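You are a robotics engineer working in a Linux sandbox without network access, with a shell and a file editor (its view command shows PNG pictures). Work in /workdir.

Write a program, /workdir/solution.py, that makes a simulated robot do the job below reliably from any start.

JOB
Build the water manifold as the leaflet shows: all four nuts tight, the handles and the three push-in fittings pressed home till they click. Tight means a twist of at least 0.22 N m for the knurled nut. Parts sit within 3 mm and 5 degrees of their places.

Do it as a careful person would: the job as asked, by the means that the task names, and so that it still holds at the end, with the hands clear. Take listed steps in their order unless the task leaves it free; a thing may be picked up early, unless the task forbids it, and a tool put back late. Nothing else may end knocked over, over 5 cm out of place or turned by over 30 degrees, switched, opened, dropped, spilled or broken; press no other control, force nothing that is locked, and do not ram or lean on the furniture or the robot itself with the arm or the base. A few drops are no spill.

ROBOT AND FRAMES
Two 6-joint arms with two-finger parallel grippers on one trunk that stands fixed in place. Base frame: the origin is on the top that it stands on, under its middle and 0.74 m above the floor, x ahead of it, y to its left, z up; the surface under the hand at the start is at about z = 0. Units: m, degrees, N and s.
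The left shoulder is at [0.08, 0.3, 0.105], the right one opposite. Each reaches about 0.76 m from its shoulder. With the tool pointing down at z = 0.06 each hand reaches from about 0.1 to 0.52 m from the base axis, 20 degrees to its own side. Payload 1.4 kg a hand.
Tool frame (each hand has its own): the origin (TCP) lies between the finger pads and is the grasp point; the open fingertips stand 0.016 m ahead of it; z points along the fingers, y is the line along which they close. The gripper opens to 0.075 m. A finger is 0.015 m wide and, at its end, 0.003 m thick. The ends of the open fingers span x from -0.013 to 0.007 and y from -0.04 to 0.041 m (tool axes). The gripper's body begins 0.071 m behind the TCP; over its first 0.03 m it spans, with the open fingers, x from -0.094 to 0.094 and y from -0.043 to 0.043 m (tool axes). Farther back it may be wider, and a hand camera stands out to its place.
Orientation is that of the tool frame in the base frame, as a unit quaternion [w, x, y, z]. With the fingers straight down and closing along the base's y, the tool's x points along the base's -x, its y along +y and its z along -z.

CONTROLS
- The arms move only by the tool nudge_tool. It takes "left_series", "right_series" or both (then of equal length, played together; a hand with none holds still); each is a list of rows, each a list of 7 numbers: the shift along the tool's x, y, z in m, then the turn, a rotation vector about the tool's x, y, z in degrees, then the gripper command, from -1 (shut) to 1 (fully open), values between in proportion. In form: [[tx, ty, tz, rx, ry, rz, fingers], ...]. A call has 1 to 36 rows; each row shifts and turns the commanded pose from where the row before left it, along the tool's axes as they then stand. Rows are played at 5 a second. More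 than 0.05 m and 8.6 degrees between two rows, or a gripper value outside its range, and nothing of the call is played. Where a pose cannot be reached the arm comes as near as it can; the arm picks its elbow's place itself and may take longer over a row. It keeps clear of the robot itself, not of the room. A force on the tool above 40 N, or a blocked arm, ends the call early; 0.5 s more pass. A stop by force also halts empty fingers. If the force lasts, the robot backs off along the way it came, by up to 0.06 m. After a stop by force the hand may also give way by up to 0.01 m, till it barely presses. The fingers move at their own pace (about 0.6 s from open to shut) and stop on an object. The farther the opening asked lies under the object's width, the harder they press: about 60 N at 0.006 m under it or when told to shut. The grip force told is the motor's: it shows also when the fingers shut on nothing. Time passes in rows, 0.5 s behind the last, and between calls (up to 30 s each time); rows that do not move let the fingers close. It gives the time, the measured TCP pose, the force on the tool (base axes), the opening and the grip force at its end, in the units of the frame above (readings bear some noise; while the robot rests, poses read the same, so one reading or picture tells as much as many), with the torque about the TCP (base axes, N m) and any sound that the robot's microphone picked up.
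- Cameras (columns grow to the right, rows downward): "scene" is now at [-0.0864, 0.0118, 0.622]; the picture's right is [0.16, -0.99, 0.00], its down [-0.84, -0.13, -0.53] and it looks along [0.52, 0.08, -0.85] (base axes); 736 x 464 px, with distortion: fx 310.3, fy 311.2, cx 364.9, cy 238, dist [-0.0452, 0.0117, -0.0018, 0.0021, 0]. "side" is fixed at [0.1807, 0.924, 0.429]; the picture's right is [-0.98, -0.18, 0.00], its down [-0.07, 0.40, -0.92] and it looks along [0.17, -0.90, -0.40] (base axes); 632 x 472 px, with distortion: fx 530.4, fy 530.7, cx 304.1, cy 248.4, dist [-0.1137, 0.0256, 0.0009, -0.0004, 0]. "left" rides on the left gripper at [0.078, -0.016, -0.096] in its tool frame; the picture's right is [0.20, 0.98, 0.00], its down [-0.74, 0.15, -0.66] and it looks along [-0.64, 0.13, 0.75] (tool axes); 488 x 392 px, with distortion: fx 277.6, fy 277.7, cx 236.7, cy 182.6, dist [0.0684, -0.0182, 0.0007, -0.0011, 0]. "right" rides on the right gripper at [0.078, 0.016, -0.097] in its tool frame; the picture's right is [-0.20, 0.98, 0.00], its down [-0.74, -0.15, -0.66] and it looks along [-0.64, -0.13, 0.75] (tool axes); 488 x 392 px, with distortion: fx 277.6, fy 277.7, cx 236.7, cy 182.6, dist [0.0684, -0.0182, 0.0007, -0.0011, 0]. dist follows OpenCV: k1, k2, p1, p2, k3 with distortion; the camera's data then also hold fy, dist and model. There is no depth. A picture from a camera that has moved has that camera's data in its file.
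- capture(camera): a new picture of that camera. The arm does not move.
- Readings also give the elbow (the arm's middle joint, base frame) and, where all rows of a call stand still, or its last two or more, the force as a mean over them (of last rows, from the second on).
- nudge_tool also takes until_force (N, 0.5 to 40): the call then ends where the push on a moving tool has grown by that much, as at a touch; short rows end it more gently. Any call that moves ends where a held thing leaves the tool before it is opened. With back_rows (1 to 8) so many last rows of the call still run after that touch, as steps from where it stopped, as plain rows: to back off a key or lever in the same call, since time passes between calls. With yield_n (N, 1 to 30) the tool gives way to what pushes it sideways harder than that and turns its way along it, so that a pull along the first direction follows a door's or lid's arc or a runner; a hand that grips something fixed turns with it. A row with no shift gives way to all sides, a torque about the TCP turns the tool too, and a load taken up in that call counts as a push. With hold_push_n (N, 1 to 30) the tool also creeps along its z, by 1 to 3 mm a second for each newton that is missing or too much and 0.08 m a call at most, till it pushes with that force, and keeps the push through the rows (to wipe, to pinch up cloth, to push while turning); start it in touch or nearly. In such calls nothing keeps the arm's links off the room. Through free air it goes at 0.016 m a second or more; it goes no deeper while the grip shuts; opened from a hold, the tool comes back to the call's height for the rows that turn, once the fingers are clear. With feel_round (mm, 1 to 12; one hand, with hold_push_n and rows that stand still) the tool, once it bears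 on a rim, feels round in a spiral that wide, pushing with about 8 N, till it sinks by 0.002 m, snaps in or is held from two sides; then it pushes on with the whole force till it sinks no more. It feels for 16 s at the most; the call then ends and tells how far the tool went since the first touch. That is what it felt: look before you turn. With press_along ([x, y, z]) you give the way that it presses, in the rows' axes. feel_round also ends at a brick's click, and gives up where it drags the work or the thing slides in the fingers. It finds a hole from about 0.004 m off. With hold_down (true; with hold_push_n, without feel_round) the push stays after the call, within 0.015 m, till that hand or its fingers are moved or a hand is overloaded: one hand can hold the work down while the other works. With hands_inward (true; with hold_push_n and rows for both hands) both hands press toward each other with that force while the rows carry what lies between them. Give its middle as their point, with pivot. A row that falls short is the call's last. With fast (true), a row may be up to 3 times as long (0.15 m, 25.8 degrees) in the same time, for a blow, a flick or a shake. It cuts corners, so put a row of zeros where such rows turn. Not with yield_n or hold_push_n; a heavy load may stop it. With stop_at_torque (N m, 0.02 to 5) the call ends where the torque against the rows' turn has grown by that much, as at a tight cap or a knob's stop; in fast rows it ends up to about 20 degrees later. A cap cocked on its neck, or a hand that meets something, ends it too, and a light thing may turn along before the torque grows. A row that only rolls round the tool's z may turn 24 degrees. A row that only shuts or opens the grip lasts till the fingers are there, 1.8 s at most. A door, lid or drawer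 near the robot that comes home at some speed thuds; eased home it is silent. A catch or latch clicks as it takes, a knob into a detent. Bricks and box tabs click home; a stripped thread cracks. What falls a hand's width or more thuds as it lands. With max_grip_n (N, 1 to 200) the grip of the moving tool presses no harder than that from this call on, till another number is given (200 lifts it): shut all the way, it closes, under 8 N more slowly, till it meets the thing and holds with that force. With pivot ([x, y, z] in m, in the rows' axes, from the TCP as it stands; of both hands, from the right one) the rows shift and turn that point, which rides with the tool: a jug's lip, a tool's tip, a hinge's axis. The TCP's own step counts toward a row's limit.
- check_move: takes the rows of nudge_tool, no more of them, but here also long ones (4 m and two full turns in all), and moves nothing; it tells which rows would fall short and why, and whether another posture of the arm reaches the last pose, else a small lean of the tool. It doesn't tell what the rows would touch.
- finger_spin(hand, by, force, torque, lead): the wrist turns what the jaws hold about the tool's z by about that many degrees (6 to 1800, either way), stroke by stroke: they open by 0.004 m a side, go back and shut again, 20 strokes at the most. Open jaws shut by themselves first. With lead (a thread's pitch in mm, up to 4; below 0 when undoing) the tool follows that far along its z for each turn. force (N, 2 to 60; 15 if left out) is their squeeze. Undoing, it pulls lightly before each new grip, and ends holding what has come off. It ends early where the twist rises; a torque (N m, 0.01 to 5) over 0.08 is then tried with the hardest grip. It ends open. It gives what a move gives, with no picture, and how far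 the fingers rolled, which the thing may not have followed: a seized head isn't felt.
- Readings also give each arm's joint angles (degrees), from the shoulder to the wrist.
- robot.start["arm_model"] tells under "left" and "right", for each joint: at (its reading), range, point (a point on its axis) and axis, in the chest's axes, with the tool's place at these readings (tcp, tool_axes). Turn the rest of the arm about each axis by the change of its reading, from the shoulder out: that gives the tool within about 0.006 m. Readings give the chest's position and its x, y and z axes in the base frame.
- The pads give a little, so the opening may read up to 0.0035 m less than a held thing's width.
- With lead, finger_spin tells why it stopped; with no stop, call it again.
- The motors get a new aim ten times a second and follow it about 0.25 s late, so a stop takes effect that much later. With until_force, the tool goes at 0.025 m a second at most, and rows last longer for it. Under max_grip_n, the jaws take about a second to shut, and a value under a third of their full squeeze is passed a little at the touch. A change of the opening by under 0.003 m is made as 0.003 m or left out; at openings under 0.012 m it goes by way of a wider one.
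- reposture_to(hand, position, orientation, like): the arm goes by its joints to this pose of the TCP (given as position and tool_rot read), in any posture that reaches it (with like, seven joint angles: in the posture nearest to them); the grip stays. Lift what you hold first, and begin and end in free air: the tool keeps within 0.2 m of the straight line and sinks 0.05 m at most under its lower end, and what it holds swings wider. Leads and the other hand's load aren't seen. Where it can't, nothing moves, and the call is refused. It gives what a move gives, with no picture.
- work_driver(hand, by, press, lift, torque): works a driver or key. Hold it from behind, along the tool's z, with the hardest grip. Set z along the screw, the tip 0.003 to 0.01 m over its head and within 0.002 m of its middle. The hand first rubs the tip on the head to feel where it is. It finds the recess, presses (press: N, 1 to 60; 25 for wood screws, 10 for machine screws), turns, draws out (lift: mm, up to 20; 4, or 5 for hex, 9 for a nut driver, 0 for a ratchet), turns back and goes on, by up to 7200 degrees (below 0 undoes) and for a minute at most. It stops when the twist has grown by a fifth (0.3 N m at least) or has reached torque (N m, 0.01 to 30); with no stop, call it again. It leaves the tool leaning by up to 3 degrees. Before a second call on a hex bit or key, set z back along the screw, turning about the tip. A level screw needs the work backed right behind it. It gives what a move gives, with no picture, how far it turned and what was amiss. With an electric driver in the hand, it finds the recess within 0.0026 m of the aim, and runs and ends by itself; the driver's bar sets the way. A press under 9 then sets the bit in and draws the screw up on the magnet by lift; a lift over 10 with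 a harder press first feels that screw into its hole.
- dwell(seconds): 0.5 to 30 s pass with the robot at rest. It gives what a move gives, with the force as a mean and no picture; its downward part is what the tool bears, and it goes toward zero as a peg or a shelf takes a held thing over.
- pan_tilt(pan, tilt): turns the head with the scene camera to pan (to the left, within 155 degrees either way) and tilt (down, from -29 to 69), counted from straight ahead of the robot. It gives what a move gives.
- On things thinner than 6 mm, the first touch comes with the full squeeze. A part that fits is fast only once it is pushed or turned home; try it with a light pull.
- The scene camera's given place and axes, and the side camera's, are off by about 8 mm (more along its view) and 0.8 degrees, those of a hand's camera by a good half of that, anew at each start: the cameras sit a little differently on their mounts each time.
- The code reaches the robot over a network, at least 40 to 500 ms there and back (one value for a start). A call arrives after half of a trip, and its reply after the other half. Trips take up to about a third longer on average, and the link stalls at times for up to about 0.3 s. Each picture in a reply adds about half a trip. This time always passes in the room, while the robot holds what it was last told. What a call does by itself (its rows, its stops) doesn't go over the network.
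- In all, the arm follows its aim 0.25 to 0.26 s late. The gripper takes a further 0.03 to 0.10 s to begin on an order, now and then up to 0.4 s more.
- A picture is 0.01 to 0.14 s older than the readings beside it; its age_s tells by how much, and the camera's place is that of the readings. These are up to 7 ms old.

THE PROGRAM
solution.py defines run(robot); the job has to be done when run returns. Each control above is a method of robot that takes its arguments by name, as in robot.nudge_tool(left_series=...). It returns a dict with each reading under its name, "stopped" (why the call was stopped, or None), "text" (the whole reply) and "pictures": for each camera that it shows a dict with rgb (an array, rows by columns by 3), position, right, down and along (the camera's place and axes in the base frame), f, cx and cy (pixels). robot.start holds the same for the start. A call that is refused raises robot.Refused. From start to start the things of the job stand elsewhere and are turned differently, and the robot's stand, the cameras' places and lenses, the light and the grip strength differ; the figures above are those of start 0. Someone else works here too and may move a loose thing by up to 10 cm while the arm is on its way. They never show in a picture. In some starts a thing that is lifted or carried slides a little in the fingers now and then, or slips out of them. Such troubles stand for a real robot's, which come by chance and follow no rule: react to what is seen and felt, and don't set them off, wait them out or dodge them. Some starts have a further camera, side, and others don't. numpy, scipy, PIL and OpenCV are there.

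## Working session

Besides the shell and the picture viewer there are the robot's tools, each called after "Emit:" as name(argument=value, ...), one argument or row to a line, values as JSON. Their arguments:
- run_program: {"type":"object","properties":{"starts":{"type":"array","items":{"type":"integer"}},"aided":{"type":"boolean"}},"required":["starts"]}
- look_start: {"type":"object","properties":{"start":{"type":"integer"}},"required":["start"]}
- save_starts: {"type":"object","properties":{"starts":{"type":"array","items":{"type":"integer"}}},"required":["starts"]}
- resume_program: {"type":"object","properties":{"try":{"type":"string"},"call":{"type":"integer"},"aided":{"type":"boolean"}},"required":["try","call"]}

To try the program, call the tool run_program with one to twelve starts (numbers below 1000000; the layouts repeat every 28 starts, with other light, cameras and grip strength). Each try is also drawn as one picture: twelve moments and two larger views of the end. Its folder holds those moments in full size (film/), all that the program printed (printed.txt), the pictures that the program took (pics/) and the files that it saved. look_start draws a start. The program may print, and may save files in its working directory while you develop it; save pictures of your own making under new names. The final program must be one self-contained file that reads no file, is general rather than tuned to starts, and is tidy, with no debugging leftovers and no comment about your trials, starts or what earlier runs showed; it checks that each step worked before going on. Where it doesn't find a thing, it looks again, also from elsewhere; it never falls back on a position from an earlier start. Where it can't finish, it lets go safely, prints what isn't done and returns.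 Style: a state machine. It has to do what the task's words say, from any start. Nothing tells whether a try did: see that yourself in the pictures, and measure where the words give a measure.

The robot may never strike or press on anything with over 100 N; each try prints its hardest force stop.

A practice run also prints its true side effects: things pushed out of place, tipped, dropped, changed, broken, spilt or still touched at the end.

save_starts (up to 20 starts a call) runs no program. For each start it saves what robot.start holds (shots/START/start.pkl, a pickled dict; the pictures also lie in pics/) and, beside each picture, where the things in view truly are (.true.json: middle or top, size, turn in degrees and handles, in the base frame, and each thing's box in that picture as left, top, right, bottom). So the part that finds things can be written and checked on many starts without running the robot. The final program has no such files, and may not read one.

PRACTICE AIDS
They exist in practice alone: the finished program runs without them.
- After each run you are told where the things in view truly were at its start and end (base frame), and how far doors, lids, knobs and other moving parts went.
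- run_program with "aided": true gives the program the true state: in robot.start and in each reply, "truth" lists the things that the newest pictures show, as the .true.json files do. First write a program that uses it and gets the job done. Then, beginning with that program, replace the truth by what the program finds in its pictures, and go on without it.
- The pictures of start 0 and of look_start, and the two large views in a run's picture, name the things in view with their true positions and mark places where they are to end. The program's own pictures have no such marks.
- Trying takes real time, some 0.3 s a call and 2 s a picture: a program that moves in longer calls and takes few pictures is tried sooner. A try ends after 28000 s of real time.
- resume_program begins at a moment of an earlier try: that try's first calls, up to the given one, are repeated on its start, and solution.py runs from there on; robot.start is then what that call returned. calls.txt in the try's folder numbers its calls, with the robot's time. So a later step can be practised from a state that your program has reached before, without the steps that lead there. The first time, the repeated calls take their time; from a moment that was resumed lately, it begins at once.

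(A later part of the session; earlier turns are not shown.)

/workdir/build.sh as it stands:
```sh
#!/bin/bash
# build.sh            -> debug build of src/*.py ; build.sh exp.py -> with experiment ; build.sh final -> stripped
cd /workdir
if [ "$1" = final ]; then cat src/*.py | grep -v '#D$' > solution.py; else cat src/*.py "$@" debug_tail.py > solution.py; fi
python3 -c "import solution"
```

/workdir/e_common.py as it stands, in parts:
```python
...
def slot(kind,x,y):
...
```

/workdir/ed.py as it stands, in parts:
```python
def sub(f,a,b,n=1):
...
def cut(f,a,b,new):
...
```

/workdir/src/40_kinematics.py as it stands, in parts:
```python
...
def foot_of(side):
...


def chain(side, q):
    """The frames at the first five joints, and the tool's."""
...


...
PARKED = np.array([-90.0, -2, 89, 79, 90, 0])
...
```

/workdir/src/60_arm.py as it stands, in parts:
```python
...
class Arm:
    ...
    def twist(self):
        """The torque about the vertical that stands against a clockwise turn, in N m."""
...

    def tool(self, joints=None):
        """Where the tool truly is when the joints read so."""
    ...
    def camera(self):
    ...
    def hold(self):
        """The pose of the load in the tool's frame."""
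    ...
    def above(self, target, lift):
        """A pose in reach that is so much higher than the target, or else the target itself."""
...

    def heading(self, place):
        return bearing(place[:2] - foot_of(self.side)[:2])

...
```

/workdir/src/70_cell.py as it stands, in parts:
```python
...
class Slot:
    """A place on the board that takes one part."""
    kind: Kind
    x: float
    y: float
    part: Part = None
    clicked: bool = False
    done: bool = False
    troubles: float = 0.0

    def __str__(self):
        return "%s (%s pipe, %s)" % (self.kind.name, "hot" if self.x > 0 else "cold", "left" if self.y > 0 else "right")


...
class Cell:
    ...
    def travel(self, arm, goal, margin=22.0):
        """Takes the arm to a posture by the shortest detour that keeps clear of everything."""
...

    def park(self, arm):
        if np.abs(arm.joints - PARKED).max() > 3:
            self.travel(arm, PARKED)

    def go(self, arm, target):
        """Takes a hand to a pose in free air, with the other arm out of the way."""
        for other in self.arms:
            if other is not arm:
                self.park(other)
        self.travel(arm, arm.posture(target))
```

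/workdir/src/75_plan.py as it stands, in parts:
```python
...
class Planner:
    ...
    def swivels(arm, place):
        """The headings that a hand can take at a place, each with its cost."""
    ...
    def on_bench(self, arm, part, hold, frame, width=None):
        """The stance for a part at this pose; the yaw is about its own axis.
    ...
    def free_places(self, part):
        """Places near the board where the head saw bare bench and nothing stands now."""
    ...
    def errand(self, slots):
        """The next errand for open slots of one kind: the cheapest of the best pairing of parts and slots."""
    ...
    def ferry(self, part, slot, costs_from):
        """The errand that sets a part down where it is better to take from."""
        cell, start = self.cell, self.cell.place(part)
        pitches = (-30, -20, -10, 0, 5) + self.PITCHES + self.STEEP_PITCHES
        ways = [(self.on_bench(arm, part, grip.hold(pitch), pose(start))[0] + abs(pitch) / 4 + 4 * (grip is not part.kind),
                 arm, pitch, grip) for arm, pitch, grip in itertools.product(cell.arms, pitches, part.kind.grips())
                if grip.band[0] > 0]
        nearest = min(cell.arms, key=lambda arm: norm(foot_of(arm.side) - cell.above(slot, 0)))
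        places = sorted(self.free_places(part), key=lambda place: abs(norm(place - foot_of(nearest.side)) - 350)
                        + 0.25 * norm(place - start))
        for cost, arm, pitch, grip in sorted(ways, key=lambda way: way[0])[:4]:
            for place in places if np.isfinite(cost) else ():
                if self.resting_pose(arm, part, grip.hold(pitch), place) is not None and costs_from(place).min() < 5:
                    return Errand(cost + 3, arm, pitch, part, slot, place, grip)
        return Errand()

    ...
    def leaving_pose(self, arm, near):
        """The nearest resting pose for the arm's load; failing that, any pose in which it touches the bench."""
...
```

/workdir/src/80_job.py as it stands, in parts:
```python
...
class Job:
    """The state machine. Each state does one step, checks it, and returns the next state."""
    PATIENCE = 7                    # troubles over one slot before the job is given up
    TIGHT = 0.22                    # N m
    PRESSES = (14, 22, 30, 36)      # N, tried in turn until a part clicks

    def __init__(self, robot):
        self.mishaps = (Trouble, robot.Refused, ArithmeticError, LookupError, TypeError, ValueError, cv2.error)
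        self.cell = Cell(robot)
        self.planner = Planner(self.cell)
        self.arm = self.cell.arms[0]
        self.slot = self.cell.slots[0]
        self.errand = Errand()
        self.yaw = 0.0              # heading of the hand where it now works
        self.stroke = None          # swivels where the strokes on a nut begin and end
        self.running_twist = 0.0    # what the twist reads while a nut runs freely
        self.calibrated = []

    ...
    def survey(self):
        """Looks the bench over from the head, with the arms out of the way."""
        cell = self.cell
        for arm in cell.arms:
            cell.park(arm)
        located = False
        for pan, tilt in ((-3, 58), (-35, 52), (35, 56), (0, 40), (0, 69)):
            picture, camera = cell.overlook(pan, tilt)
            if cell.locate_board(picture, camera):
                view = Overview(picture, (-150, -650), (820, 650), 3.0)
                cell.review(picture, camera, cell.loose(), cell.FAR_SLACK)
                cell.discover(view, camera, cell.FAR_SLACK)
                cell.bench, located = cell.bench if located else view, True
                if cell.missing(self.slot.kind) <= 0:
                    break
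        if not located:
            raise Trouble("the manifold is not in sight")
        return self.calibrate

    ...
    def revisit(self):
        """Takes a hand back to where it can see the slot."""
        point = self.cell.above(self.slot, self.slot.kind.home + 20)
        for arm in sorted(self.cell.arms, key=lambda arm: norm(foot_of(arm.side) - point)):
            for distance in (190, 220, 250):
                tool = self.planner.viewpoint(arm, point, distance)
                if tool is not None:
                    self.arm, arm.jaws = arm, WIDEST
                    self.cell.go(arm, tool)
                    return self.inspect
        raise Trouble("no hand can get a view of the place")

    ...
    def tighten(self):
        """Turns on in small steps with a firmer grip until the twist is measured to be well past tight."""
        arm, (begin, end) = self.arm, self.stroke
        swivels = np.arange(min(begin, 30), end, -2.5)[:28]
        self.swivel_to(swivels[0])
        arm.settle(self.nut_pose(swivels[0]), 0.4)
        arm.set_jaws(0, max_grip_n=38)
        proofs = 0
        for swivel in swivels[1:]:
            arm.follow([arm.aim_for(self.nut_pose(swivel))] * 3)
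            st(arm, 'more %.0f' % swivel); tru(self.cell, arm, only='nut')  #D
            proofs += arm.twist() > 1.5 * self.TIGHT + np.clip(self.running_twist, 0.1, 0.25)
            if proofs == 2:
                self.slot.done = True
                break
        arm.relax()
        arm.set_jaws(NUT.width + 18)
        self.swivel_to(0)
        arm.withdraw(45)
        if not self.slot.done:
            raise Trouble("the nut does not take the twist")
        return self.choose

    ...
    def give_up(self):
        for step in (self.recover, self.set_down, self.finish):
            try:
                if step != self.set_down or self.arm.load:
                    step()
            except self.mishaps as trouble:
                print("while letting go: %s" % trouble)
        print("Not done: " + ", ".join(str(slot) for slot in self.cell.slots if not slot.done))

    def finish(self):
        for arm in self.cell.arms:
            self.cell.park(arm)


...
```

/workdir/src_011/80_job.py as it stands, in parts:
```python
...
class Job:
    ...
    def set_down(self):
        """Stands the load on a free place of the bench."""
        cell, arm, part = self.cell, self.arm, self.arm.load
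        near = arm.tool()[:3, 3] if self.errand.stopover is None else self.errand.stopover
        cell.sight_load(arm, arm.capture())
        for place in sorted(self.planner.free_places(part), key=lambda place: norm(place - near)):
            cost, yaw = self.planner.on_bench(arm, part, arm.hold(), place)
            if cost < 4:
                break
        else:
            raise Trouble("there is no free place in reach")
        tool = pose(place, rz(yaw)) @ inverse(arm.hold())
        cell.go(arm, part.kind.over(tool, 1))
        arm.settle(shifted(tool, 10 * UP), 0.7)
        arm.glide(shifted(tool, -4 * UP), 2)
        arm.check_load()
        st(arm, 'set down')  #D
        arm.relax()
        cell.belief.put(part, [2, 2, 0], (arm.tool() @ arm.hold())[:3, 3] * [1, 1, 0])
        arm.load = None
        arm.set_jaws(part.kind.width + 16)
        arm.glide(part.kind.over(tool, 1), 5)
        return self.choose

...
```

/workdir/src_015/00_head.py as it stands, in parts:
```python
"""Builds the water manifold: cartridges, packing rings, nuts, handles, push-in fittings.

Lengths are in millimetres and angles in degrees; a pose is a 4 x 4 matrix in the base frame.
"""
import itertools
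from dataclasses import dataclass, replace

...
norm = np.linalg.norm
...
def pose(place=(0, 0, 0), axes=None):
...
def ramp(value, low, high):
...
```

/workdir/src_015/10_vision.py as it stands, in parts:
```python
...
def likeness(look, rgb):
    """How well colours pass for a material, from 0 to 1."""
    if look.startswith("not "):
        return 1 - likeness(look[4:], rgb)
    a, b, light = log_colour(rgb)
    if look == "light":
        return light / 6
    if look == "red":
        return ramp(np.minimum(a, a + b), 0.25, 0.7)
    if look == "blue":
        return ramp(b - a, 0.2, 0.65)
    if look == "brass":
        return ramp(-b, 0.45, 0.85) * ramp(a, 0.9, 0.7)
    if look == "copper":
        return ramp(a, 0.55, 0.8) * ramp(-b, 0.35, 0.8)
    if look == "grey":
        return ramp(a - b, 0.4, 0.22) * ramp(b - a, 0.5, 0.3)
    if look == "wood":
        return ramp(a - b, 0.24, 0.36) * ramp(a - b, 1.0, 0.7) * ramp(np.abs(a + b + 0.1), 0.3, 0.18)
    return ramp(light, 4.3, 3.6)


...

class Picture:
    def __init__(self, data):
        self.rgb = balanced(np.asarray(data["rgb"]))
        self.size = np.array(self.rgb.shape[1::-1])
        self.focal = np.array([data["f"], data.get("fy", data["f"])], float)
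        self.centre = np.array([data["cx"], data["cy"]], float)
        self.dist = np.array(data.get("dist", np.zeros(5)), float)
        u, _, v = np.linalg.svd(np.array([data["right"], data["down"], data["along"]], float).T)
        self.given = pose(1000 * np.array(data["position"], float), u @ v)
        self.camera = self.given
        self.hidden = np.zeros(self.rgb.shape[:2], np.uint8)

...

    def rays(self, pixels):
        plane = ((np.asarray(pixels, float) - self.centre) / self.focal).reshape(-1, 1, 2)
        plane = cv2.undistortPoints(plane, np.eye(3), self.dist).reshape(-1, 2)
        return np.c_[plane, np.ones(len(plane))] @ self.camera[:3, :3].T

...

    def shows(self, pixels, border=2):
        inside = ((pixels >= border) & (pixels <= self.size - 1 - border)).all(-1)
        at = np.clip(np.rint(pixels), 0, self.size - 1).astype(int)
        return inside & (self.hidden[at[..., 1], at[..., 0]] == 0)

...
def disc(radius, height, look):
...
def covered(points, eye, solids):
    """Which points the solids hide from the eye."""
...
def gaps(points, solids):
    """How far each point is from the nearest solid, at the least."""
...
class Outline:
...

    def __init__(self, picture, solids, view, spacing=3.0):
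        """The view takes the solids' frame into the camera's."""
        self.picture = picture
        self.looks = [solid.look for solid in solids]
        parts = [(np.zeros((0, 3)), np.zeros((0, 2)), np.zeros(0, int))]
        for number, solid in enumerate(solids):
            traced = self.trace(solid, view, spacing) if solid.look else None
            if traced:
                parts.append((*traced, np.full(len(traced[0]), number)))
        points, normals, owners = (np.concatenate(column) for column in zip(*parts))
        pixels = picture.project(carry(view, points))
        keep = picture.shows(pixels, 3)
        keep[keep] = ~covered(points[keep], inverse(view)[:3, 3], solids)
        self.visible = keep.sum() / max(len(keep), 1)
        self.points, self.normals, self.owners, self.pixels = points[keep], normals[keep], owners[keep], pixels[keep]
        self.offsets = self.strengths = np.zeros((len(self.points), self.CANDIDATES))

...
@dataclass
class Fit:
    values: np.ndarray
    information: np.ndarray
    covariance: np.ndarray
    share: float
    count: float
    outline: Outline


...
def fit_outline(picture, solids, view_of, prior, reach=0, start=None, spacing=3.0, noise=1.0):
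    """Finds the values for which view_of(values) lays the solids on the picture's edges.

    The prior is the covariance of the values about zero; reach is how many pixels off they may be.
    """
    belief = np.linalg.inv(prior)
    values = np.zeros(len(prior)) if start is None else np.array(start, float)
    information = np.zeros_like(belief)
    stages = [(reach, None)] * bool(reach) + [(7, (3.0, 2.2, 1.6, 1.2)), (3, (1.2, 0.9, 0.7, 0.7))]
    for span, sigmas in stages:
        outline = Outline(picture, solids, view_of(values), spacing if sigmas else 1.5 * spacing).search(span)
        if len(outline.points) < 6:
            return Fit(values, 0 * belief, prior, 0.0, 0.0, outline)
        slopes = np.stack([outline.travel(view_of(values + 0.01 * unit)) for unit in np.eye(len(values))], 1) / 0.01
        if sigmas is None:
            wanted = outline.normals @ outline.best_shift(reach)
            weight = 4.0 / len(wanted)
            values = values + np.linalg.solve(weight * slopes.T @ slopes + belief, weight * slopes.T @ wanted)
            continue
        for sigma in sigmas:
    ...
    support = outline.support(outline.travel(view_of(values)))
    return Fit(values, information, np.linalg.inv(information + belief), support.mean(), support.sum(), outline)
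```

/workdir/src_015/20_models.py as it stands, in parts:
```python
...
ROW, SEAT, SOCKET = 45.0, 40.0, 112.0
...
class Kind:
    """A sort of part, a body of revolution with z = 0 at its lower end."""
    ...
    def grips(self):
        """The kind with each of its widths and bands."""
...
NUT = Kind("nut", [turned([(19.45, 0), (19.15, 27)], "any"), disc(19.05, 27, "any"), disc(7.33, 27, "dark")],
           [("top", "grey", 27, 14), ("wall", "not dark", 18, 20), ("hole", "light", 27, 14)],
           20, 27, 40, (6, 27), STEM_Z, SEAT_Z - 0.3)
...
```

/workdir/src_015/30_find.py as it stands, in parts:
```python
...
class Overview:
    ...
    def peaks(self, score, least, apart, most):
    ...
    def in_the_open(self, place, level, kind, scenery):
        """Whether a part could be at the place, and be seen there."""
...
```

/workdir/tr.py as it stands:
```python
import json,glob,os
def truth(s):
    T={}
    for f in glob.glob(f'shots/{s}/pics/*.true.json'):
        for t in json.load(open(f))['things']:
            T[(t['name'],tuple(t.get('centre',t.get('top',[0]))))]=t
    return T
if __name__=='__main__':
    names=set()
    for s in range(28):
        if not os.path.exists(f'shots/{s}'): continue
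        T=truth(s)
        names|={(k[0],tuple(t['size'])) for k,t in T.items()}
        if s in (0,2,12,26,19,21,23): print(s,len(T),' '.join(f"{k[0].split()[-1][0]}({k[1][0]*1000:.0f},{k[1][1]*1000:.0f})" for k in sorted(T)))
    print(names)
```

```bash
cd /workdir; cat src/20_models.py src/30_find.py
```

```text
# ---------------------------------------------------------------------------- what the things look like

DECK = 18.0
ROW, SEAT, SOCKET = 45.0, 40.0, 112.0
PIPE_Z, SEAT_Z, SOCKET_Z = DECK + 21.3, DECK + 62.6, DECK + 55.0
COLLETS = {"vent": (ROW, SOCKET, 11.4, 6.75), "gauge": (ROW, -SOCKET, 9.85, 5.2), "arrester": (-ROW, -SOCKET, 12.85, 8.3)}


def block(low, high, look=None):
    corners = np.array(list(itertools.product(*zip(low, high))), float)
    return Solid(corners, look, corners)


def board_solids():
    """The bare manifold: x runs from the cold to the hot pipe, z = 0 is the bench."""
    solids = [block([-100, -160, 0], [100, 160, DECK])]
    for side, colour, label in ((1, "red", 11.05), (-1, "blue", -78.95)):
        x = side * ROW
        pipe = pose([x, 0, PIPE_Z], rx(-90))
        solids.append(rod(12.3, -137, 137, "brass").at(pipe))
        solids.append(Solid([[label + a, SOCKET + b, DECK] for a in (-7.9, 7.9) for b in (-19.85, 19.85)], colour))
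        for end in (-1, 1):
            solids.append(rod(14.1, end * 136.2, end * 155.7, colour).at(pipe))
            solids.append(block([x - 16.3, end * 78 - 4.9, DECK], [x + 16.3, end * 78 + 4.9, DECK + 35], colour))
            solids += placed([rod(7.5, 0, 27.5), rod(7.5, 27.5, 48, colour)],
                             pose([x, end * SEAT, DECK + 15.5], ry(90 * side)))
            solids += placed([rod(17.5, DECK + 6, DECK + 48), rod(14.3, DECK + 48, SEAT_Z),
                              disc(11.6, SEAT_Z, "dark"), disc(14.3, SEAT_Z, "any")], pose([x, end * SEAT, 0]))
    for x, y, outer, inner in COLLETS.values():
        solids += placed([rod(outer + 3, DECK + 6, SOCKET_Z - 5), disc(outer, SOCKET_Z, "grey"),
                          disc(inner, SOCKET_Z - 0.7, "not grey")], pose([x, y, 0]))
    return solids


BOARD = board_solids()
HOLDER = [rod(42, 0, 23)]
STEM_Z = SEAT_Z + 42


@dataclass(eq=False)
class Kind:
    """A sort of part, a body of revolution with z = 0 at its lower end."""
    name: str
    solids: list
    cues: list          # what a search looks for: where, look, height, radius
    radius: float
    height: float
    width: float        # where it is gripped,
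    band: tuple         # and between which heights
    entry: float        # height of its lower end where it meets its guide on the board,
    home: float         # where it is home,
    rest: float = 0.0   # and where it waits in a holder
    lean: float = 90.0  # the tilt of its axis when it lies on its side; 0 if it is not sought so
    spare: tuple = ()   # further widths, bands and bites for where it is hard to get at
    bite: float = 11.0  # how far steeply pitched fingers reach past its axis

    @property
    def clicks(self):
        return bool(self.rest) or self.name.endswith("handle")

    @property
    def clearance(self):
        """How far the fingers have to rise from their grip to be clear of it."""
        return max(self.height - self.band[0] + 12, 32)

    def grips(self):
        """The kind with each of its widths and bands."""
        return [self] + [replace(self, width=width, band=band, bite=bite) for width, band, bite in self.spare]

    def over(self, tool, share):
        """The tool drawn back from its grip by a share of the clearance; straight up where there is a holder."""
        way = UP if self.rest else tool[:3, 2] / min(tool[2, 2], -0.6)
        return shifted(tool, way * share * self.clearance)

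    def way_in(self, frame, hold):
        return [self.over(frame @ inverse(hold), share) for share in (1, 0, 0.4)]

    def balls(self):
        points = np.concatenate([solid.points[::5] for solid in self.solids if solid.planes is not None])
        return np.c_[points, np.zeros(len(points))]

    def resting(self, place, axes):
        """Its pose when it is turned so and touches the level of the place."""
        return pose(place - UP * (self.balls()[:, :3] @ axes[2]).min(), axes)

    def hold(self, pitch):
        """Its pose in a tool of this pitch to its axis: the fingertips reach down to the lower edge of the band."""
        axes, (low, high) = facing(0, pitch), self.band
        tips = np.array([[5, 0, 16], [7, 0, 13], [-7, 0, 15], [-22, 0, -3]])
        height = low - (tips @ axes[2]).min()
        depth = (height - axes[2, 0] - (low + high) / 2) / max(-axes[2, 2], 0.5)
        middle = axes @ [-1, 0, np.clip(depth, 5, 13) if abs(pitch) < 38 else 16 - self.bite]
        return inverse(pose([-middle[0], 0, height], axes))


def handle(colour):
    return Kind(colour + " handle",
                [turned([(18.6, 0), (19.2, 18.5), (16.2, 22)], colour + "|dark"), disc(7, 22.6, "not dark|not " + colour)],
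                [("top", colour, 21, 13), ("top", "not " + colour, 22, 2)], 19, 22, 38, (3, 18),
                STEM_Z, STEM_Z - 12.5, spare=((38, (9, 18), 6),))


CARTRIDGE = Kind("cartridge",
                 [rod(10.6, 0.4, 26, "brass"), rod(13.7, 26, 29, "brass"), rod(6.9, 29, 52.4, "any"),
                  turned([(5.4, 52.4), (5.4, 63.6), (4.15, 66)], "any"), disc(4.15, 66, "any")],
                 [("wall", "brass", 8, 11), ("wall", "brass", 18, 11), ("top", "not brass", 60, 2)],
                 14, 66, 14, (32, 52), SEAT_Z, STEM_Z - 66, lean=83, spare=((21.2, (-5, 25), 11),))
RING = Kind("ring", [rod(13.53, 1, 9, "any"), disc(13.53, 9, "not dark"), disc(7.3, 9, "dark")],
            [("top", "grey", 9, 10.5), ("hole", "light", 9, 10.5)],
            13.5, 9, 27, (1.2, 9), STEM_Z, SEAT_Z + 3.5, lean=0)
NUT = Kind("nut", [turned([(19.45, 0), (19.15, 27)], "any"), disc(19.05, 27, "any"), disc(7.33, 27, "dark")],
           [("top", "grey", 27, 14), ("wall", "not dark", 18, 20), ("hole", "light", 27, 14)],
           20, 27, 40, (6, 27), STEM_Z, SEAT_Z - 0.3)
NUT_TIGHT_Z = SEAT_Z - 7.5
RED, BLUE = handle("red"), handle("blue")
GAUGE = Kind("gauge", [rod(5, 0, 35), rod(25, 35, 54.7, "dark"), disc(23.6, 54.7, "not dark")],
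             [("top", "grey", 55, 16), ("top", "not dark", 55, 16), ("wall", "dark", 45, 25)],
             25, 55, 50, (35.5, 55), SOCKET_Z + 1, SOCKET_Z - 19, 3.5, lean=0)
VENT = Kind("vent", [rod(6.6, 0, 30), rod(17, 30.4, 62, "any"), disc(17, 62, "any"), rod(5.9, 62, 72, "dark|not brass")],
            [("wall", "brass", 38, 17), ("wall", "brass", 52, 17), ("wall", "dark", 66, 6)],
            17, 72, 34, (36, 62), SOCKET_Z + 1, SOCKET_Z - 18, 2.5)
ARRESTER = Kind("arrester", [rod(8, 0, 30), turned([(13.8, 31), (13.8, 101), (9, 108)], "any"), disc(9, 108, "any")],
                [("wall", "copper", z, 14) for z in (42, 70, 96)],
                14, 108, 28, (45, 75), SOCKET_Z + 3, SOCKET_Z - 17, 7)
KINDS = (ARRESTER, GAUGE, VENT, CARTRIDGE, RED, BLUE, RING, NUT)

LEAFLET_WIDTH, LEAFLET_LENGTH, LEAFLET_LEAN = 424.0, 303.0, 30.0


def leaflet_solids():
    """The card on its stand: its foot lies along y and it leans toward +x."""
    face = carry(pose(axes=ry(LEAFLET_LEAN)),
                 [[0, end * LEAFLET_WIDTH / 2, z] for end in (-1, 1) for z in (0, LEAFLET_LENGTH)])
    stand = np.r_[face, face * [1.6, 1, 0]]
    return [Solid(face, "any"), Solid(stand, coarse=stand)]


LEAFLET = leaflet_solids()


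# ---------------------------------------------------------------------------- finding things

UNSEEN = {"light": 0.8, "wood": 0.6}


class Overview:
    """A picture laid flat on level planes, over a grid of places on the bench."""

    def __init__(self, picture, low, high, cell):
        self.picture, self.cell = picture, cell
        self.grid = np.stack(np.meshgrid(*(np.arange(a, b, cell) for a, b in zip(low, high)), indexing="ij"), -1)
        way = picture.camera[:2, 3] - self.grid
        self.toward_eye = way / (norm(way, axis=-1, keepdims=True) + 1)
        self.layers = {}
        self.scores = []  #D

    def layer(self, look, height, forward=0.0):
        if (height, forward) not in self.layers:
            points = np.dstack([self.grid + forward * self.toward_eye, np.full(self.grid.shape[:2], height)])
            pixels = self.picture.pixels(points)
            self.layers[height, forward] = self.picture.colours(pixels), pixels
        colours, pixels = self.layers[height, forward]
        return np.where(self.picture.shows(pixels), likeness(look, colours), UNSEEN.get(look, 0.25)).astype(np.float32)

    def moved(self, layer, offset):
        matrix = np.array([[1, 0, -offset[1] / self.cell], [0, 1, -offset[0] / self.cell]])
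        return cv2.warpAffine(layer, matrix, layer.shape[::-1])

    def around(self, look, height, radius):
        """The likeness at eight points round each place, in rising order."""
        layer = self.layer(look, height)
        return np.sort([self.moved(layer, point) for point in circle(radius, 0, 8)], 0)

    def cue(self, where, look, height, radius):
        if where == "wall":
            return cv2.GaussianBlur(self.layer(look, height, radius), (0, 0), 0.25 * radius / self.cell)
        if where == "hole":
            middle = cv2.GaussianBlur(self.layer(look, height), (0, 0), 2.0 / self.cell)
            return ramp(self.around(look, height, radius)[:3].mean(0) - middle, 0.01, 0.09)
        return self.around(look, height, radius)[:6].mean(0)

    def peaks(self, score, least, apart, most):
        score, found = score.copy(), []
        while len(found) < most and score.max() > least:
            place = self.grid[np.unravel_index(score.argmax(), score.shape)]
            found.append((place, float(score.max())))
            score[norm(self.grid - place, axis=-1) < apart] = 0
        return found

    def guesses(self, marks, headings, most):
        """The likeliest x, y and heading of a thing whose marks (look, x, y, z) show their looks."""
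        layers = {(look, z): cv2.GaussianBlur(self.layer(look, z), (0, 0), 1.2) for look, _, _, z in marks}
        scores = np.array([sum(self.moved(layers[look, z], rz(heading) @ [x, y, 0]) for look, x, y, z in marks)
                           for heading in headings])
        for place, _ in self.peaks(scores.max(0), 0, 30, most):
            row, column = np.rint((place - self.grid[0, 0]) / self.cell).astype(int)
            yield np.r_[place, headings[scores[:, row, column].argmax()]]

    def in_the_open(self, place, level, kind, scenery):
        """Whether a part could be at the place, and be seen there."""
        foot, top = np.array([[[*place, level + 12]], [[*place, level + kind.rest + kind.height + 25]]])
        return gaps(foot, scenery)[0] > min(kind.radius / 2, 10) and not covered(top, self.picture.camera[:3, 3], scenery)[0]

    def find(self, kind, scenery, most, least):
        """The places of at most so many parts of a kind. What is found is hidden in the picture."""
        cues = [self.cue(where, look, kind.rest + z, radius) for where, look, z, radius in kind.cues]
        score = np.maximum(np.prod(cues, 0), 0) ** (1 / len(cues))
        score *= ramp(self.around("wood", kind.rest + 5, kind.radius + 16)[4:].mean(0), 0.1, 0.7)
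        view, rated = inverse(self.picture.camera), []

        def rate(place, strength):
            frame = pose([*place, kind.rest])
            fit = fit_outline(self.picture, kind.solids, lambda v: view @ shifted(frame, [*v, 0]),
                              np.eye(2) * 3.0 ** 2, spacing=1.5)
            return np.sqrt(strength) * fit.share * ramp(fit.outline.visible, 0.1, 0.4), place + fit.values, strength

        for place, strength in self.peaks(score, 0.28, 12, 60):
            if len(rated) < most + 10 and self.in_the_open(place, 0, kind, scenery):
                rated.append(rate(place, strength))
        found = []
        for _, place, strength in sorted(rated, key=lambda one: -one[0]):
            if len(found) < most and rate(place, strength)[0] > least:
                self.scores.append((kind.name, rate(place, strength)[0], place))  #D
                found.append(place)
                self.picture.hide(placed(kind.solids, pose([*place, kind.rest])), 1)
        return found

    def find_stray(self, kind, scenery):
        """The pose of a part that stands or lies on the bench or on the board's deck, or None."""
        view, rated = inverse(self.picture.camera), []
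        _, look, height, _ = kind.cues[0]
        looks = [look] + ["not dark"] * (look == "grey")
        attitudes = [(0, 0)] + [(heading, kind.lean) for heading in range(0, 360, 12) if kind.lean]

        def rate(guess):
            spread = [6, 6, 1.5, 9, 3] if guess[4] > 45 else [6, 6, 0.5, 0.1, 0.1]
            fit = fit_outline(self.picture, kind.solids, lambda v: view @ tumbled(guess + v), np.diag(spread) ** 2,
                              reach=10 if guess[4] > 45 else 25, spacing=2)
            return fit.share * ramp(fit.outline.visible, 0.25, 0.5) * (1 - guess[4] / 1200), guess + fit.values

        for level in (0, DECK):
            layers = [self.layer(one, level + min(kind.radius, kind.height)) for one in looks]
            score = cv2.GaussianBlur(np.prod(layers, 0), (0, 0), 6 / self.cell)
            places = [place for place, _ in self.peaks(score, 0.4, 16, 60) if self.in_the_open(place, level, kind, scenery)
                      and (not level or gaps(np.array([[*place, level - 5]]), scenery)[0] < 0)]
            for place, (heading, tilt) in itertools.product(places[:8], attitudes):
                axes = rz(heading) @ ry(tilt)
                start = kind.resting(np.r_[place - height * axes[:2, 2], level], axes)
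                rated.append(rate(np.r_[start[:3, 3], heading, tilt]))
        rated += [rate(values) for _, values in sorted(rated, key=lambda one: -one[0])[:6]]
        share, values = max(rated, key=lambda one: one[0], default=(0, None))
        say('  stray', kind.name, len(rated), share, values)  #D
        return tumbled(values) if share > (0.47 if kind is CARTRIDGE else 0.62) else None


def tumbled(values):
    """A pose from x, y, z, and the heading and the tilt of its z axis."""
    return pose(values[:3], rz(values[3]) @ ry(values[4]))


def on_bench(values):
    return pose([values[0], values[1], 0], rz(values[2]))


def locate(picture, solids, guesses, least):
    """The x, y and heading near one of the guesses at which the solids' outline fits best, or None."""
    view, best = inverse(picture.camera), None
    for guess in guesses:
        fit = fit_outline(picture, solids, lambda v: view @ shifted(on_bench(guess + v[:3]), UP * v[3]),
                          np.diag([10, 10, 2.5, 8]) ** 2, reach=9, spacing=2)
        if fit.share > least:
            best, least = guess + fit.values[:3], fit.share
    say('  locate', best, least)  #D
    return best


def find_board(picture):
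    marks = [(look, side * ROW, y, PIPE_Z + 4) for side, colour in ((1, "red"), (-1, "blue"))
             for look, ys in ((colour, (-146, -78, 78, 146)), ("brass", (-112, -40, 0, 40, 112))) for y in ys]
    view = Overview(picture, (-100, -600), (800, 600), 5.0)
    return locate(picture, BOARD, view.guesses(marks, range(-180, 180, 3), 3), 0.4)


def find_leaflet(picture, board):
    half, slope = LEAFLET_WIDTH / 2, np.tan(np.radians(LEAFLET_LEAN))
    marks = []
    for look, inward in (("grey", 9), ("wood", -9)):
        marks += [(look, inward, y, 0) for y in np.linspace(20 - half, half - 20, 14)]
        marks += [(look, z * slope, end * (half - inward), z) for end in (-1, 1) for z in (15, 35, 55, 75)]
    middle = carry(on_bench(board), [250, 0, 0])[:2]
    guesses = Overview(picture, middle - 260, middle + 260, 4.0).guesses(marks, board[2] + np.arange(-16, 17, 2), 40)
    guesses = [guess for guess in guesses if 130 < (inverse(on_bench(board)) @ on_bench(guess))[0, 3] < 340]
    rough = locate(picture, LEAFLET, guesses[:12], 0.3)
    if rough is None:
        return None
    return locate(picture, LEAFLET, [rough + rz(rough[2])[:, 1] * way for way in range(-240, 241, 15)], 0.65)
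```

```bash
cd /workdir; cat > t.py <<'E'
from ed import *
cut('10','    def rays(self, pixels):','    def shows(self','')
E
cat ed.py; grep -n "\.information\|noise\|\.rays\|at_height" src/*.py debug_tail.py dev.py dry.py snap.py | cut -c1-150; cat src/*.py | grep -v '#D$' | awk 'length>120 {print length": "$0}'
```

```text
def sub(f,a,b,n=1):
    import glob
    f=glob.glob('/workdir/src/%s*.py'%f)[0] if f[:2].isdigit() else f
    s=open(f).read(); assert s.count(a)>=1,(f,a); assert n==0 or s.count(a)==1,('many',f,a); open(f,'w').write(s.replace(a,b))
def cut(f,a,b,new):
    import glob
    f=glob.glob('/workdir/src/%s*.py'%f)[0]; s=open(f).read(); i=s.index(a); j=s.index(b,i); open(f,'w').write(s[:i]+new+s[j:])
src/10_vision.py:86:    def at_height(self, pixels, height):
src/10_vision.py:87:        rays, eye = self.rays(pixels), self.camera[:3, 3]
src/10_vision.py:296:def fit_outline(picture, solids, view_of, prior, reach=0, start=None, spacing=3.0, noise=1.0):
src/10_vision.py:317:            weight = weight / (noise * sigma / 0.7) ** 2
122: COLLETS = {"vent": (ROW, SOCKET, 11.4, 6.75), "gauge": (ROW, -SOCKET, 9.85, 5.2), "arrester": (-ROW, -SOCKET, 12.85, 8.3)}
123:                 [turned([(18.6, 0), (19.2, 18.5), (16.2, 22)], colour + "|dark"), disc(7, 22.6, "not dark|not " + colour)],
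121: VENT = Kind("vent", [rod(6.6, 0, 30), rod(17, 30.4, 62, "any"), disc(17, 62, "any"), rod(5.9, 62, 72, "dark|not brass")],
125:         return gaps(foot, scenery)[0] > min(kind.radius / 2, 10) and not covered(top, self.picture.camera[:3, 3], scenery)[0]
123:             places = [place for place, _ in self.peaks(score, 0.4, 16, 60) if self.in_the_open(place, level, kind, scenery)
121:     return np.array([chain(side, q + 0.01 * unit)[-1][:3, 3] - chain(side, q)[-1][:3, 3] for unit in np.eye(6)]).T / 0.01
137:             count = int(2 + max(way[:3].sum() / 3.0, way[3:].sum() / 4.0, (way[0] + way[4:].sum() + abs(sum((end - start)[1:4]))) / 5.0))
123:         ways = [(self.on_bench(arm, part, grip.hold(pitch), pose(start))[0] + abs(pitch) / 4 + 4 * (grip is not part.kind),
121:             arms = sorted(cell.arms, key=lambda arm: abs(norm(point - foot_of(arm.side)) - 380) - 80 * (arm is self.arm))
123:         frame = self.planner.leaving_pose(arm, arm.tool()[:3, 3] if self.errand.stopover is None else self.errand.stopover)
```

```bash
cd /workdir; cat > t.py <<'E'
from ed import *
cut('10','    def rays(self, pixels):','    def shows(self','')
sub('10',', spacing=3.0, noise=1.0):',', spacing=3.0):')
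sub('10','(noise * sigma / 0.7)','(sigma / 0.7)')
sub('10','''class Fit:
    values: np.ndarray
    information: np.ndarray
    covariance: np.ndarray
    share: float
    count: float
    outline: Outline
''','''class Fit:
    values: np.ndarray
    covariance: np.ndarray
    share: float        # how much of the visible outline lies on edges,
    count: float        # and how many points that is
    outline: Outline
    accepted: bool = False
''')
sub('10','Fit(values, 0 * belief, prior, 0.0, 0.0, outline)','Fit(values, prior, 0.0, 0.0, outline)')
sub('10','Fit(values, information, np.linalg.inv','Fit(values, np.linalg.inv')
sub('10','''class Picture:
    def __init__''','''class Picture:
    """A picture with its camera's lens and pose, and a mask of what is hidden in it."""

    def __init__''')
sub('10','''    return ramp(light, 4.3, 3.6)
''','''    return ramp(light, 4.3, 3.6)    # dark
''')
sub('20','''COLLETS = {"vent": (ROW, SOCKET, 11.4, 6.75), "gauge": (ROW, -SOCKET, 9.85, 5.2), "arrester": (-ROW, -SOCKET, 12.85, 8.3)}''',
'''COLLETS = {"vent": (ROW, SOCKET, 11.4, 6.75),       # x, y, outer and inner radius
           "gauge": (ROW, -SOCKET, 9.85, 5.2),
           "arrester": (-ROW, -SOCKET, 12.85, 8.3)}''')
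sub('20',''' colour + "|dark"), disc(7, 22.6,''',''' colour + "|dark"),
                 disc(7, 22.6,''')
sub('20','''VENT = Kind("vent", [rod''','''VENT = Kind("vent",
            [rod''')
sub('30','''        return gaps(foot, scenery)[0] > min(kind.radius / 2, 10) and not covered(top, self.picture.camera[:3, 3], scenery)[0]''',
'''        has_room = gaps(foot, scenery)[0] > min(kind.radius / 2, 10)
        return has_room and not covered(top, self.picture.camera[:3, 3], scenery)[0]''')
sub('30','''            places = [place for place, _ in self.peaks(score, 0.4, 16, 60) if self.in_the_open(place, level, kind, scenery)
''','''            places = [place for place, _ in self.peaks(score, 0.4, 16, 60)
                      if self.in_the_open(place, level, kind, scenery)
''')
sub('40','''    return np.array([chain(side, q + 0.01 * unit)[-1][:3, 3] - chain(side, q)[-1][:3, 3] for unit in np.eye(6)]).T / 0.01''',
'''    place = chain(side, q)[-1][:3, 3]
    return np.array([chain(side, q + 0.01 * unit)[-1][:3, 3] - place for unit in np.eye(6)]).T / 0.01''')
sub('60','''            count = int(2 + max(way[:3].sum() / 3.0, way[3:].sum() / 4.0, (way[0] + way[4:].sum() + abs(sum((end - start)[1:4]))) / 5.0))''',
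'''            tool_turn = way[0] + abs((end - start)[1:4].sum()) + way[4:].sum()
            count = int(2 + max(way[:3].sum() / 3.0, way[3:].sum() / 4.0, tool_turn / 5.0))''')
sub('75','''        ways = [(self.on_bench(arm, part, grip.hold(pitch), pose(start))[0] + abs(pitch) / 4 + 4 * (grip is not part.kind),
                 arm, pitch, grip) for arm, pitch, grip in itertools.product(cell.arms, pitches, part.kind.grips())
                if grip.band[0] > 0]
''','''        grips, ways = [grip for grip in part.kind.grips() if grip.band[0] > 0], []
        for arm, pitch, grip in itertools.product(cell.arms, pitches, grips):
            cost, _ = self.on_bench(arm, part, grip.hold(pitch), pose(start))
            ways.append((cost + abs(pitch) / 4 + 4 * (grip is not part.kind), arm, pitch, grip))
''')
sub('80','''            arms = sorted(cell.arms, key=lambda arm: abs(norm(point - foot_of(arm.side)) - 380) - 80 * (arm is self.arm))''',
'''            arms = sorted(cell.arms, key=lambda arm: abs(arm.distance(point) - 380) - 80 * (arm is self.arm))''')
sub('80','key=lambda arm: norm(foot_of(arm.side) - point)','key=lambda arm: arm.distance(point)')
sub('75','''        nearest = min(cell.arms, key=lambda arm: norm(foot_of(arm.side) - cell.above(slot, 0)))
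        places = sorted(self.free_places(part), key=lambda place: abs(norm(place - foot_of(nearest.side)) - 350)
                        + 0.25 * norm(place - start))''','''        nearest = min(cell.arms, key=lambda arm: arm.distance(cell.above(slot, 0)))
        places = sorted(self.free_places(part),
                        key=lambda place: abs(nearest.distance(place) - 350) + 0.25 * norm(place - start))''')
sub('60','''    def heading(self, place):''','''    def distance(self, place):
        return norm(place - foot_of(self.side))

    def heading(self, place):''')
sub('80','''        frame = self.planner.leaving_pose(arm, arm.tool()[:3, 3] if self.errand.stopover is None else self.errand.stopover)''',
'''        near = arm.tool()[:3, 3] if self.errand.stopover is None else self.errand.stopover
        frame = self.planner.leaving_pose(arm, near)''')
sub('00','''"""Builds the water manifold: cartridges, packing rings, nuts, handles, push-in fittings.

''','''"""Builds the water manifold: cartridges, packing rings, nuts, handles, push-in fittings.

Things are found by fitting models of their outlines to the cameras' pictures. A Kalman filter turns these fits into
the places of things and the errors of arms and cameras. The state machine, class Job, is at the end of the file.

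''')
# the report at the end
sub('70','''    clicked: bool = False
''','''    clicked: bool = False
    twist: float = 0.0          # what a nut has been measured to take, in N m
''')
sub('80','''        proofs = 0
        for swivel in swivels[1:]:''','''        friction, proofs = np.clip(self.running_twist, 0.1, 0.25), 0
        for swivel in swivels[1:]:''')
sub('80','''            proofs += arm.twist() > 1.5 * self.TIGHT + np.clip(self.running_twist, 0.1, 0.25)
            if proofs == 2:
                self.slot.done = True
''','''            proofs += arm.twist() - friction > 1.5 * self.TIGHT
            if proofs == 2:
                self.slot.done, self.slot.twist = True, arm.twist() - friction
''')
sub('80','''        for step in (self.recover, self.set_down, self.finish):
            try:
                if step != self.set_down or self.arm.load:
                    step()
            except self.mishaps as trouble:
                print("while letting go: %s" % trouble)
        print("Not done: " + ", ".join(str(slot) for slot in self.cell.slots if not slot.done))

    def finish(self):
        for arm in self.cell.arms:
            self.cell.park(arm)
''','''        for step in (self.recover, self.set_down, self.cell.park_arms):
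            try:
                if step != self.set_down or self.arm.load:
                    step()
            except self.mishaps as trouble:
                print("while letting go: %s" % trouble)
        self.report()

    def finish(self):
        self.cell.park_arms()
        self.report()

    def report(self):
        slots = self.cell.slots
        print("%d of %d parts are fitted and seen to be home; %d have clicked; the nuts took %s N m." % (
            sum(slot.done for slot in slots), len(slots), sum(slot.clicked for slot in slots),
            ", ".join("%.2f" % slot.twist for slot in slots if slot.kind is NUT)))
        if not all(slot.done for slot in slots):
            print("Not done: " + ", ".join(str(slot) for slot in slots if not slot.done))
''')
sub('80','''        for arm in cell.arms:
            cell.park(arm)
        located = False''','''        cell.park_arms()
        located = False''')
sub('70','''    def park(self, arm):
        if np.abs(arm.joints - PARKED).max() > 3:
            self.travel(arm, PARKED)
''','''    def park_arms(self, but=None):
        for arm in self.arms:
            if arm is not but and np.abs(arm.joints - PARKED).max() > 3:
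                self.travel(arm, PARKED)
''')
sub('70','''        for other in self.arms:
            if other is not arm:
                self.park(other)
''','''        self.park_arms(but=arm)
''')
E
python3 t.py; grep -n "park(" src/*.py dry.py e5.py debug_tail.py; ./build.sh; (time python3 dry.py 0 2 7 12 19 24 26 50) 2>&1 | tail -30 | cut -c1-200
```

```text
dry.py:57:        for a in c.arms: c.park(a)
  File "/workdir/dry.py", line 57, in survey
    for a in c.arms: c.park(a)
                     ^^^^^^
AttributeError: 'Cell' object has no attribute 'park'. Did you mean: 'parts'?
26: t0 n0 p0 cpu0 lack[]  
Traceback (most recent call last):
  File "/workdir/dry.py", line 62, in one
    try: j.run()
         ~~~~~^^
  File "/workdir/solution.py", line 1729, in run
    state = state()
  File "/workdir/dry.py", line 57, in survey
    for a in c.arms: c.park(a)
                     ^^^^^^
AttributeError: 'Cell' object has no attribute 'park'. Did you mean: 'parts'?
50: t0 n0 p0 cpu0 lack[]  
Traceback (most recent call last):
  File "/workdir/dry.py", line 62, in one
    try: j.run()
         ~~~~~^^
  File "/workdir/solution.py", line 1729, in run
    state = state()
  File "/workdir/dry.py", line 57, in survey
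    for a in c.arms: c.park(a)
                     ^^^^^^
AttributeError: 'Cell' object has no attribute 'park'. Did you mean: 'parts'?

real	0m0.703s
user	0m0.623s
sys	0m0.140s
```

```bash
cd /workdir; sed -i 's/for a in c.arms: c.park(a)/c.park_arms()/' dry.py; cat > t.py <<'E'
from ed import *
sub('80','''        self.mishaps = (Trouble, robot.Refused, ArithmeticError, LookupError, TypeError, ValueError, cv2.error)
''','''        self.mishaps = (Trouble, robot.Refused, *self.FAULTS)
''')
sub('80','''# N, tried in turn until a part clicks
''','''# N, tried in turn until a part clicks
    FAULTS = (ArithmeticError, AttributeError, LookupError, TypeError, ValueError, cv2.error)
''')
E
python3 t.py; ./build.sh; (time python3 dry.py 0 2 7 12 19 24 26 50 13 10) 2>&1 | tail -40 | cut -c1-260
```

```text
0: t1445 n425 p136 cpu37 lack[] r10 r10 l10 l15 l10 r10 r10 r15 r10 l15 r10 l20 r10 r10 l15 l20 l35(8) r10 r10 right0110-110
19 of 19 parts are fitted and seen to be home; 19 have clicked; the nuts took 0.50, 0.50, 0.50, 0.50 N m.
2: t1310 n407 p136 cpu34 lack[] r10 r10 r10 r20 r10 r10 r10 r25(8) r10 r10 r15 r25(10) r15 r25 r10 r30(6) r10 r15 r20 right0110-110
19 of 19 parts are fitted and seen to be home; 19 have clicked; the nuts took 0.50, 0.50, 0.50, 0.50 N m.
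7: t1505 n434 p135 cpu42 lack[] r10 r10 l10 r10 l10 r10 r15 l15(6) r10 l10 l15 r10 r10 r10 l-10F(9) r10 l10 r10 r10 left0110-110 right0110-110
19 of 19 parts are fitted and seen to be home; 18 have clicked; the nuts took 0.50, 0.50, 0.50, 0.50 N m.
12: t1366 n429 p146 cpu34 lack[] r10 r10 r20 r30(6) r10 r10 r10 r25(7) r10 r10 r20 r20 r35F(13) r10 r43F(15) r10 r10 r15 r15 r10 r25 right0110-110
19 of 19 parts are fitted and seen to be home; 19 have clicked; the nuts took 0.50, 0.50, 0.50, 0.50 N m.
19: t1607 n465 p146 cpu45 lack[] r10 r10 l10 l15 r10 r10 r10 l10 r10 l10 r10 l15 r25 r0F r10 l10 l-10F(11) r10 l10 r10 r10 left0110-110 right0110-110
19 of 19 parts are fitted and seen to be home; 19 have clicked; the nuts took 0.50, 0.50, 0.50, 0.50 N m.
24: t1473 n428 p136 cpu35 lack[] r10 r10 l10 l20 l15 r15 r10 r10 r10 l15 r10 l20 r10 r10 l15 l25 l10 r10 r10 right0110-110
19 of 19 parts are fitted and seen to be home; 19 have clicked; the nuts took 0.50, 0.50, 0.50, 0.50 N m.
26: t1430 n438 p146 cpu34 lack[] r10 r10 r10 r15 r10 r10 r30(9) r0F(6) r10 r10 r10 r10 r25(9) r30 r46F(20) r10 r25 r30(8) l20 r15 r25 right0110-110
19 of 19 parts are fitted and seen to be home; 19 have clicked; the nuts took 0.50, 0.50, 0.50, 0.50 N m.
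50: t1511 n458 p151 cpu38 lack[] r10 r10 r15 r20 r10 r10 r10 r10 r10 r10 r25 r15(7) r35F(15) r10 r46F(17) r10 r15 l0F r10 l15 r15 r25 right0110-110
19 of 19 parts are fitted and seen to be home; 19 have clicked; the nuts took 0.50, 0.50, 0.50, 0.50 N m.
13: t1438 n426 p136 cpu37 lack[] r10 r10 l10 l15 r10 r10 r10 l15 l10 l15 r10 r10 r10 r10 l10 l20 l10 r10 r10 left0110-110 right0110-110
19 of 19 parts are fitted and seen to be home; 19 have clicked; the nuts took 0.50, 0.50, 0.50, 0.50 N m.
10: t1480 n435 p136 cpu37 lack[] r10 l10 r10 l15 l10 r10 r10 r10 r10 l15 r10 l20 r10 r15 l15 l20 l10 r10 r10 right0110-110
19 of 19 parts are fitted and seen to be home; 19 have clicked; the nuts took 0.50, 0.50, 0.50, 0.50 N m.

real	3m12.500s
user	6m11.716s
sys	0m0.403s
```

```bash
cd /workdir; grep -n "truth" debug_tail.py | cut -c1-200; ./build.sh final; grep -n "say(\|tru(\|st(arm\|debug\|trace =\|#D" solution.py | head; python3 -m pyflakes solution.py 2>&1 | head; cp solution.py final_017.py; ./build.sh; cp -r src src_017
```

```text
18:            ex=[l for l in o['text'].split('\n') if not l.startswith(('left_','right_','chest','t:','head pan','taken','truth')) and 'joints allow a turn' not in l and l.strip()]
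35:    for t in LOG[-1][2].get('truth') or []:
37:        if norm(p[:2]-at[:2])<30 and only in t['name']: say('     truth',t['name'],p,'yaw',t.get('yaw'),'tilt',t.get('tilt'),t.get('foot_top_z'))
python3.13: No module named pyflakes
```

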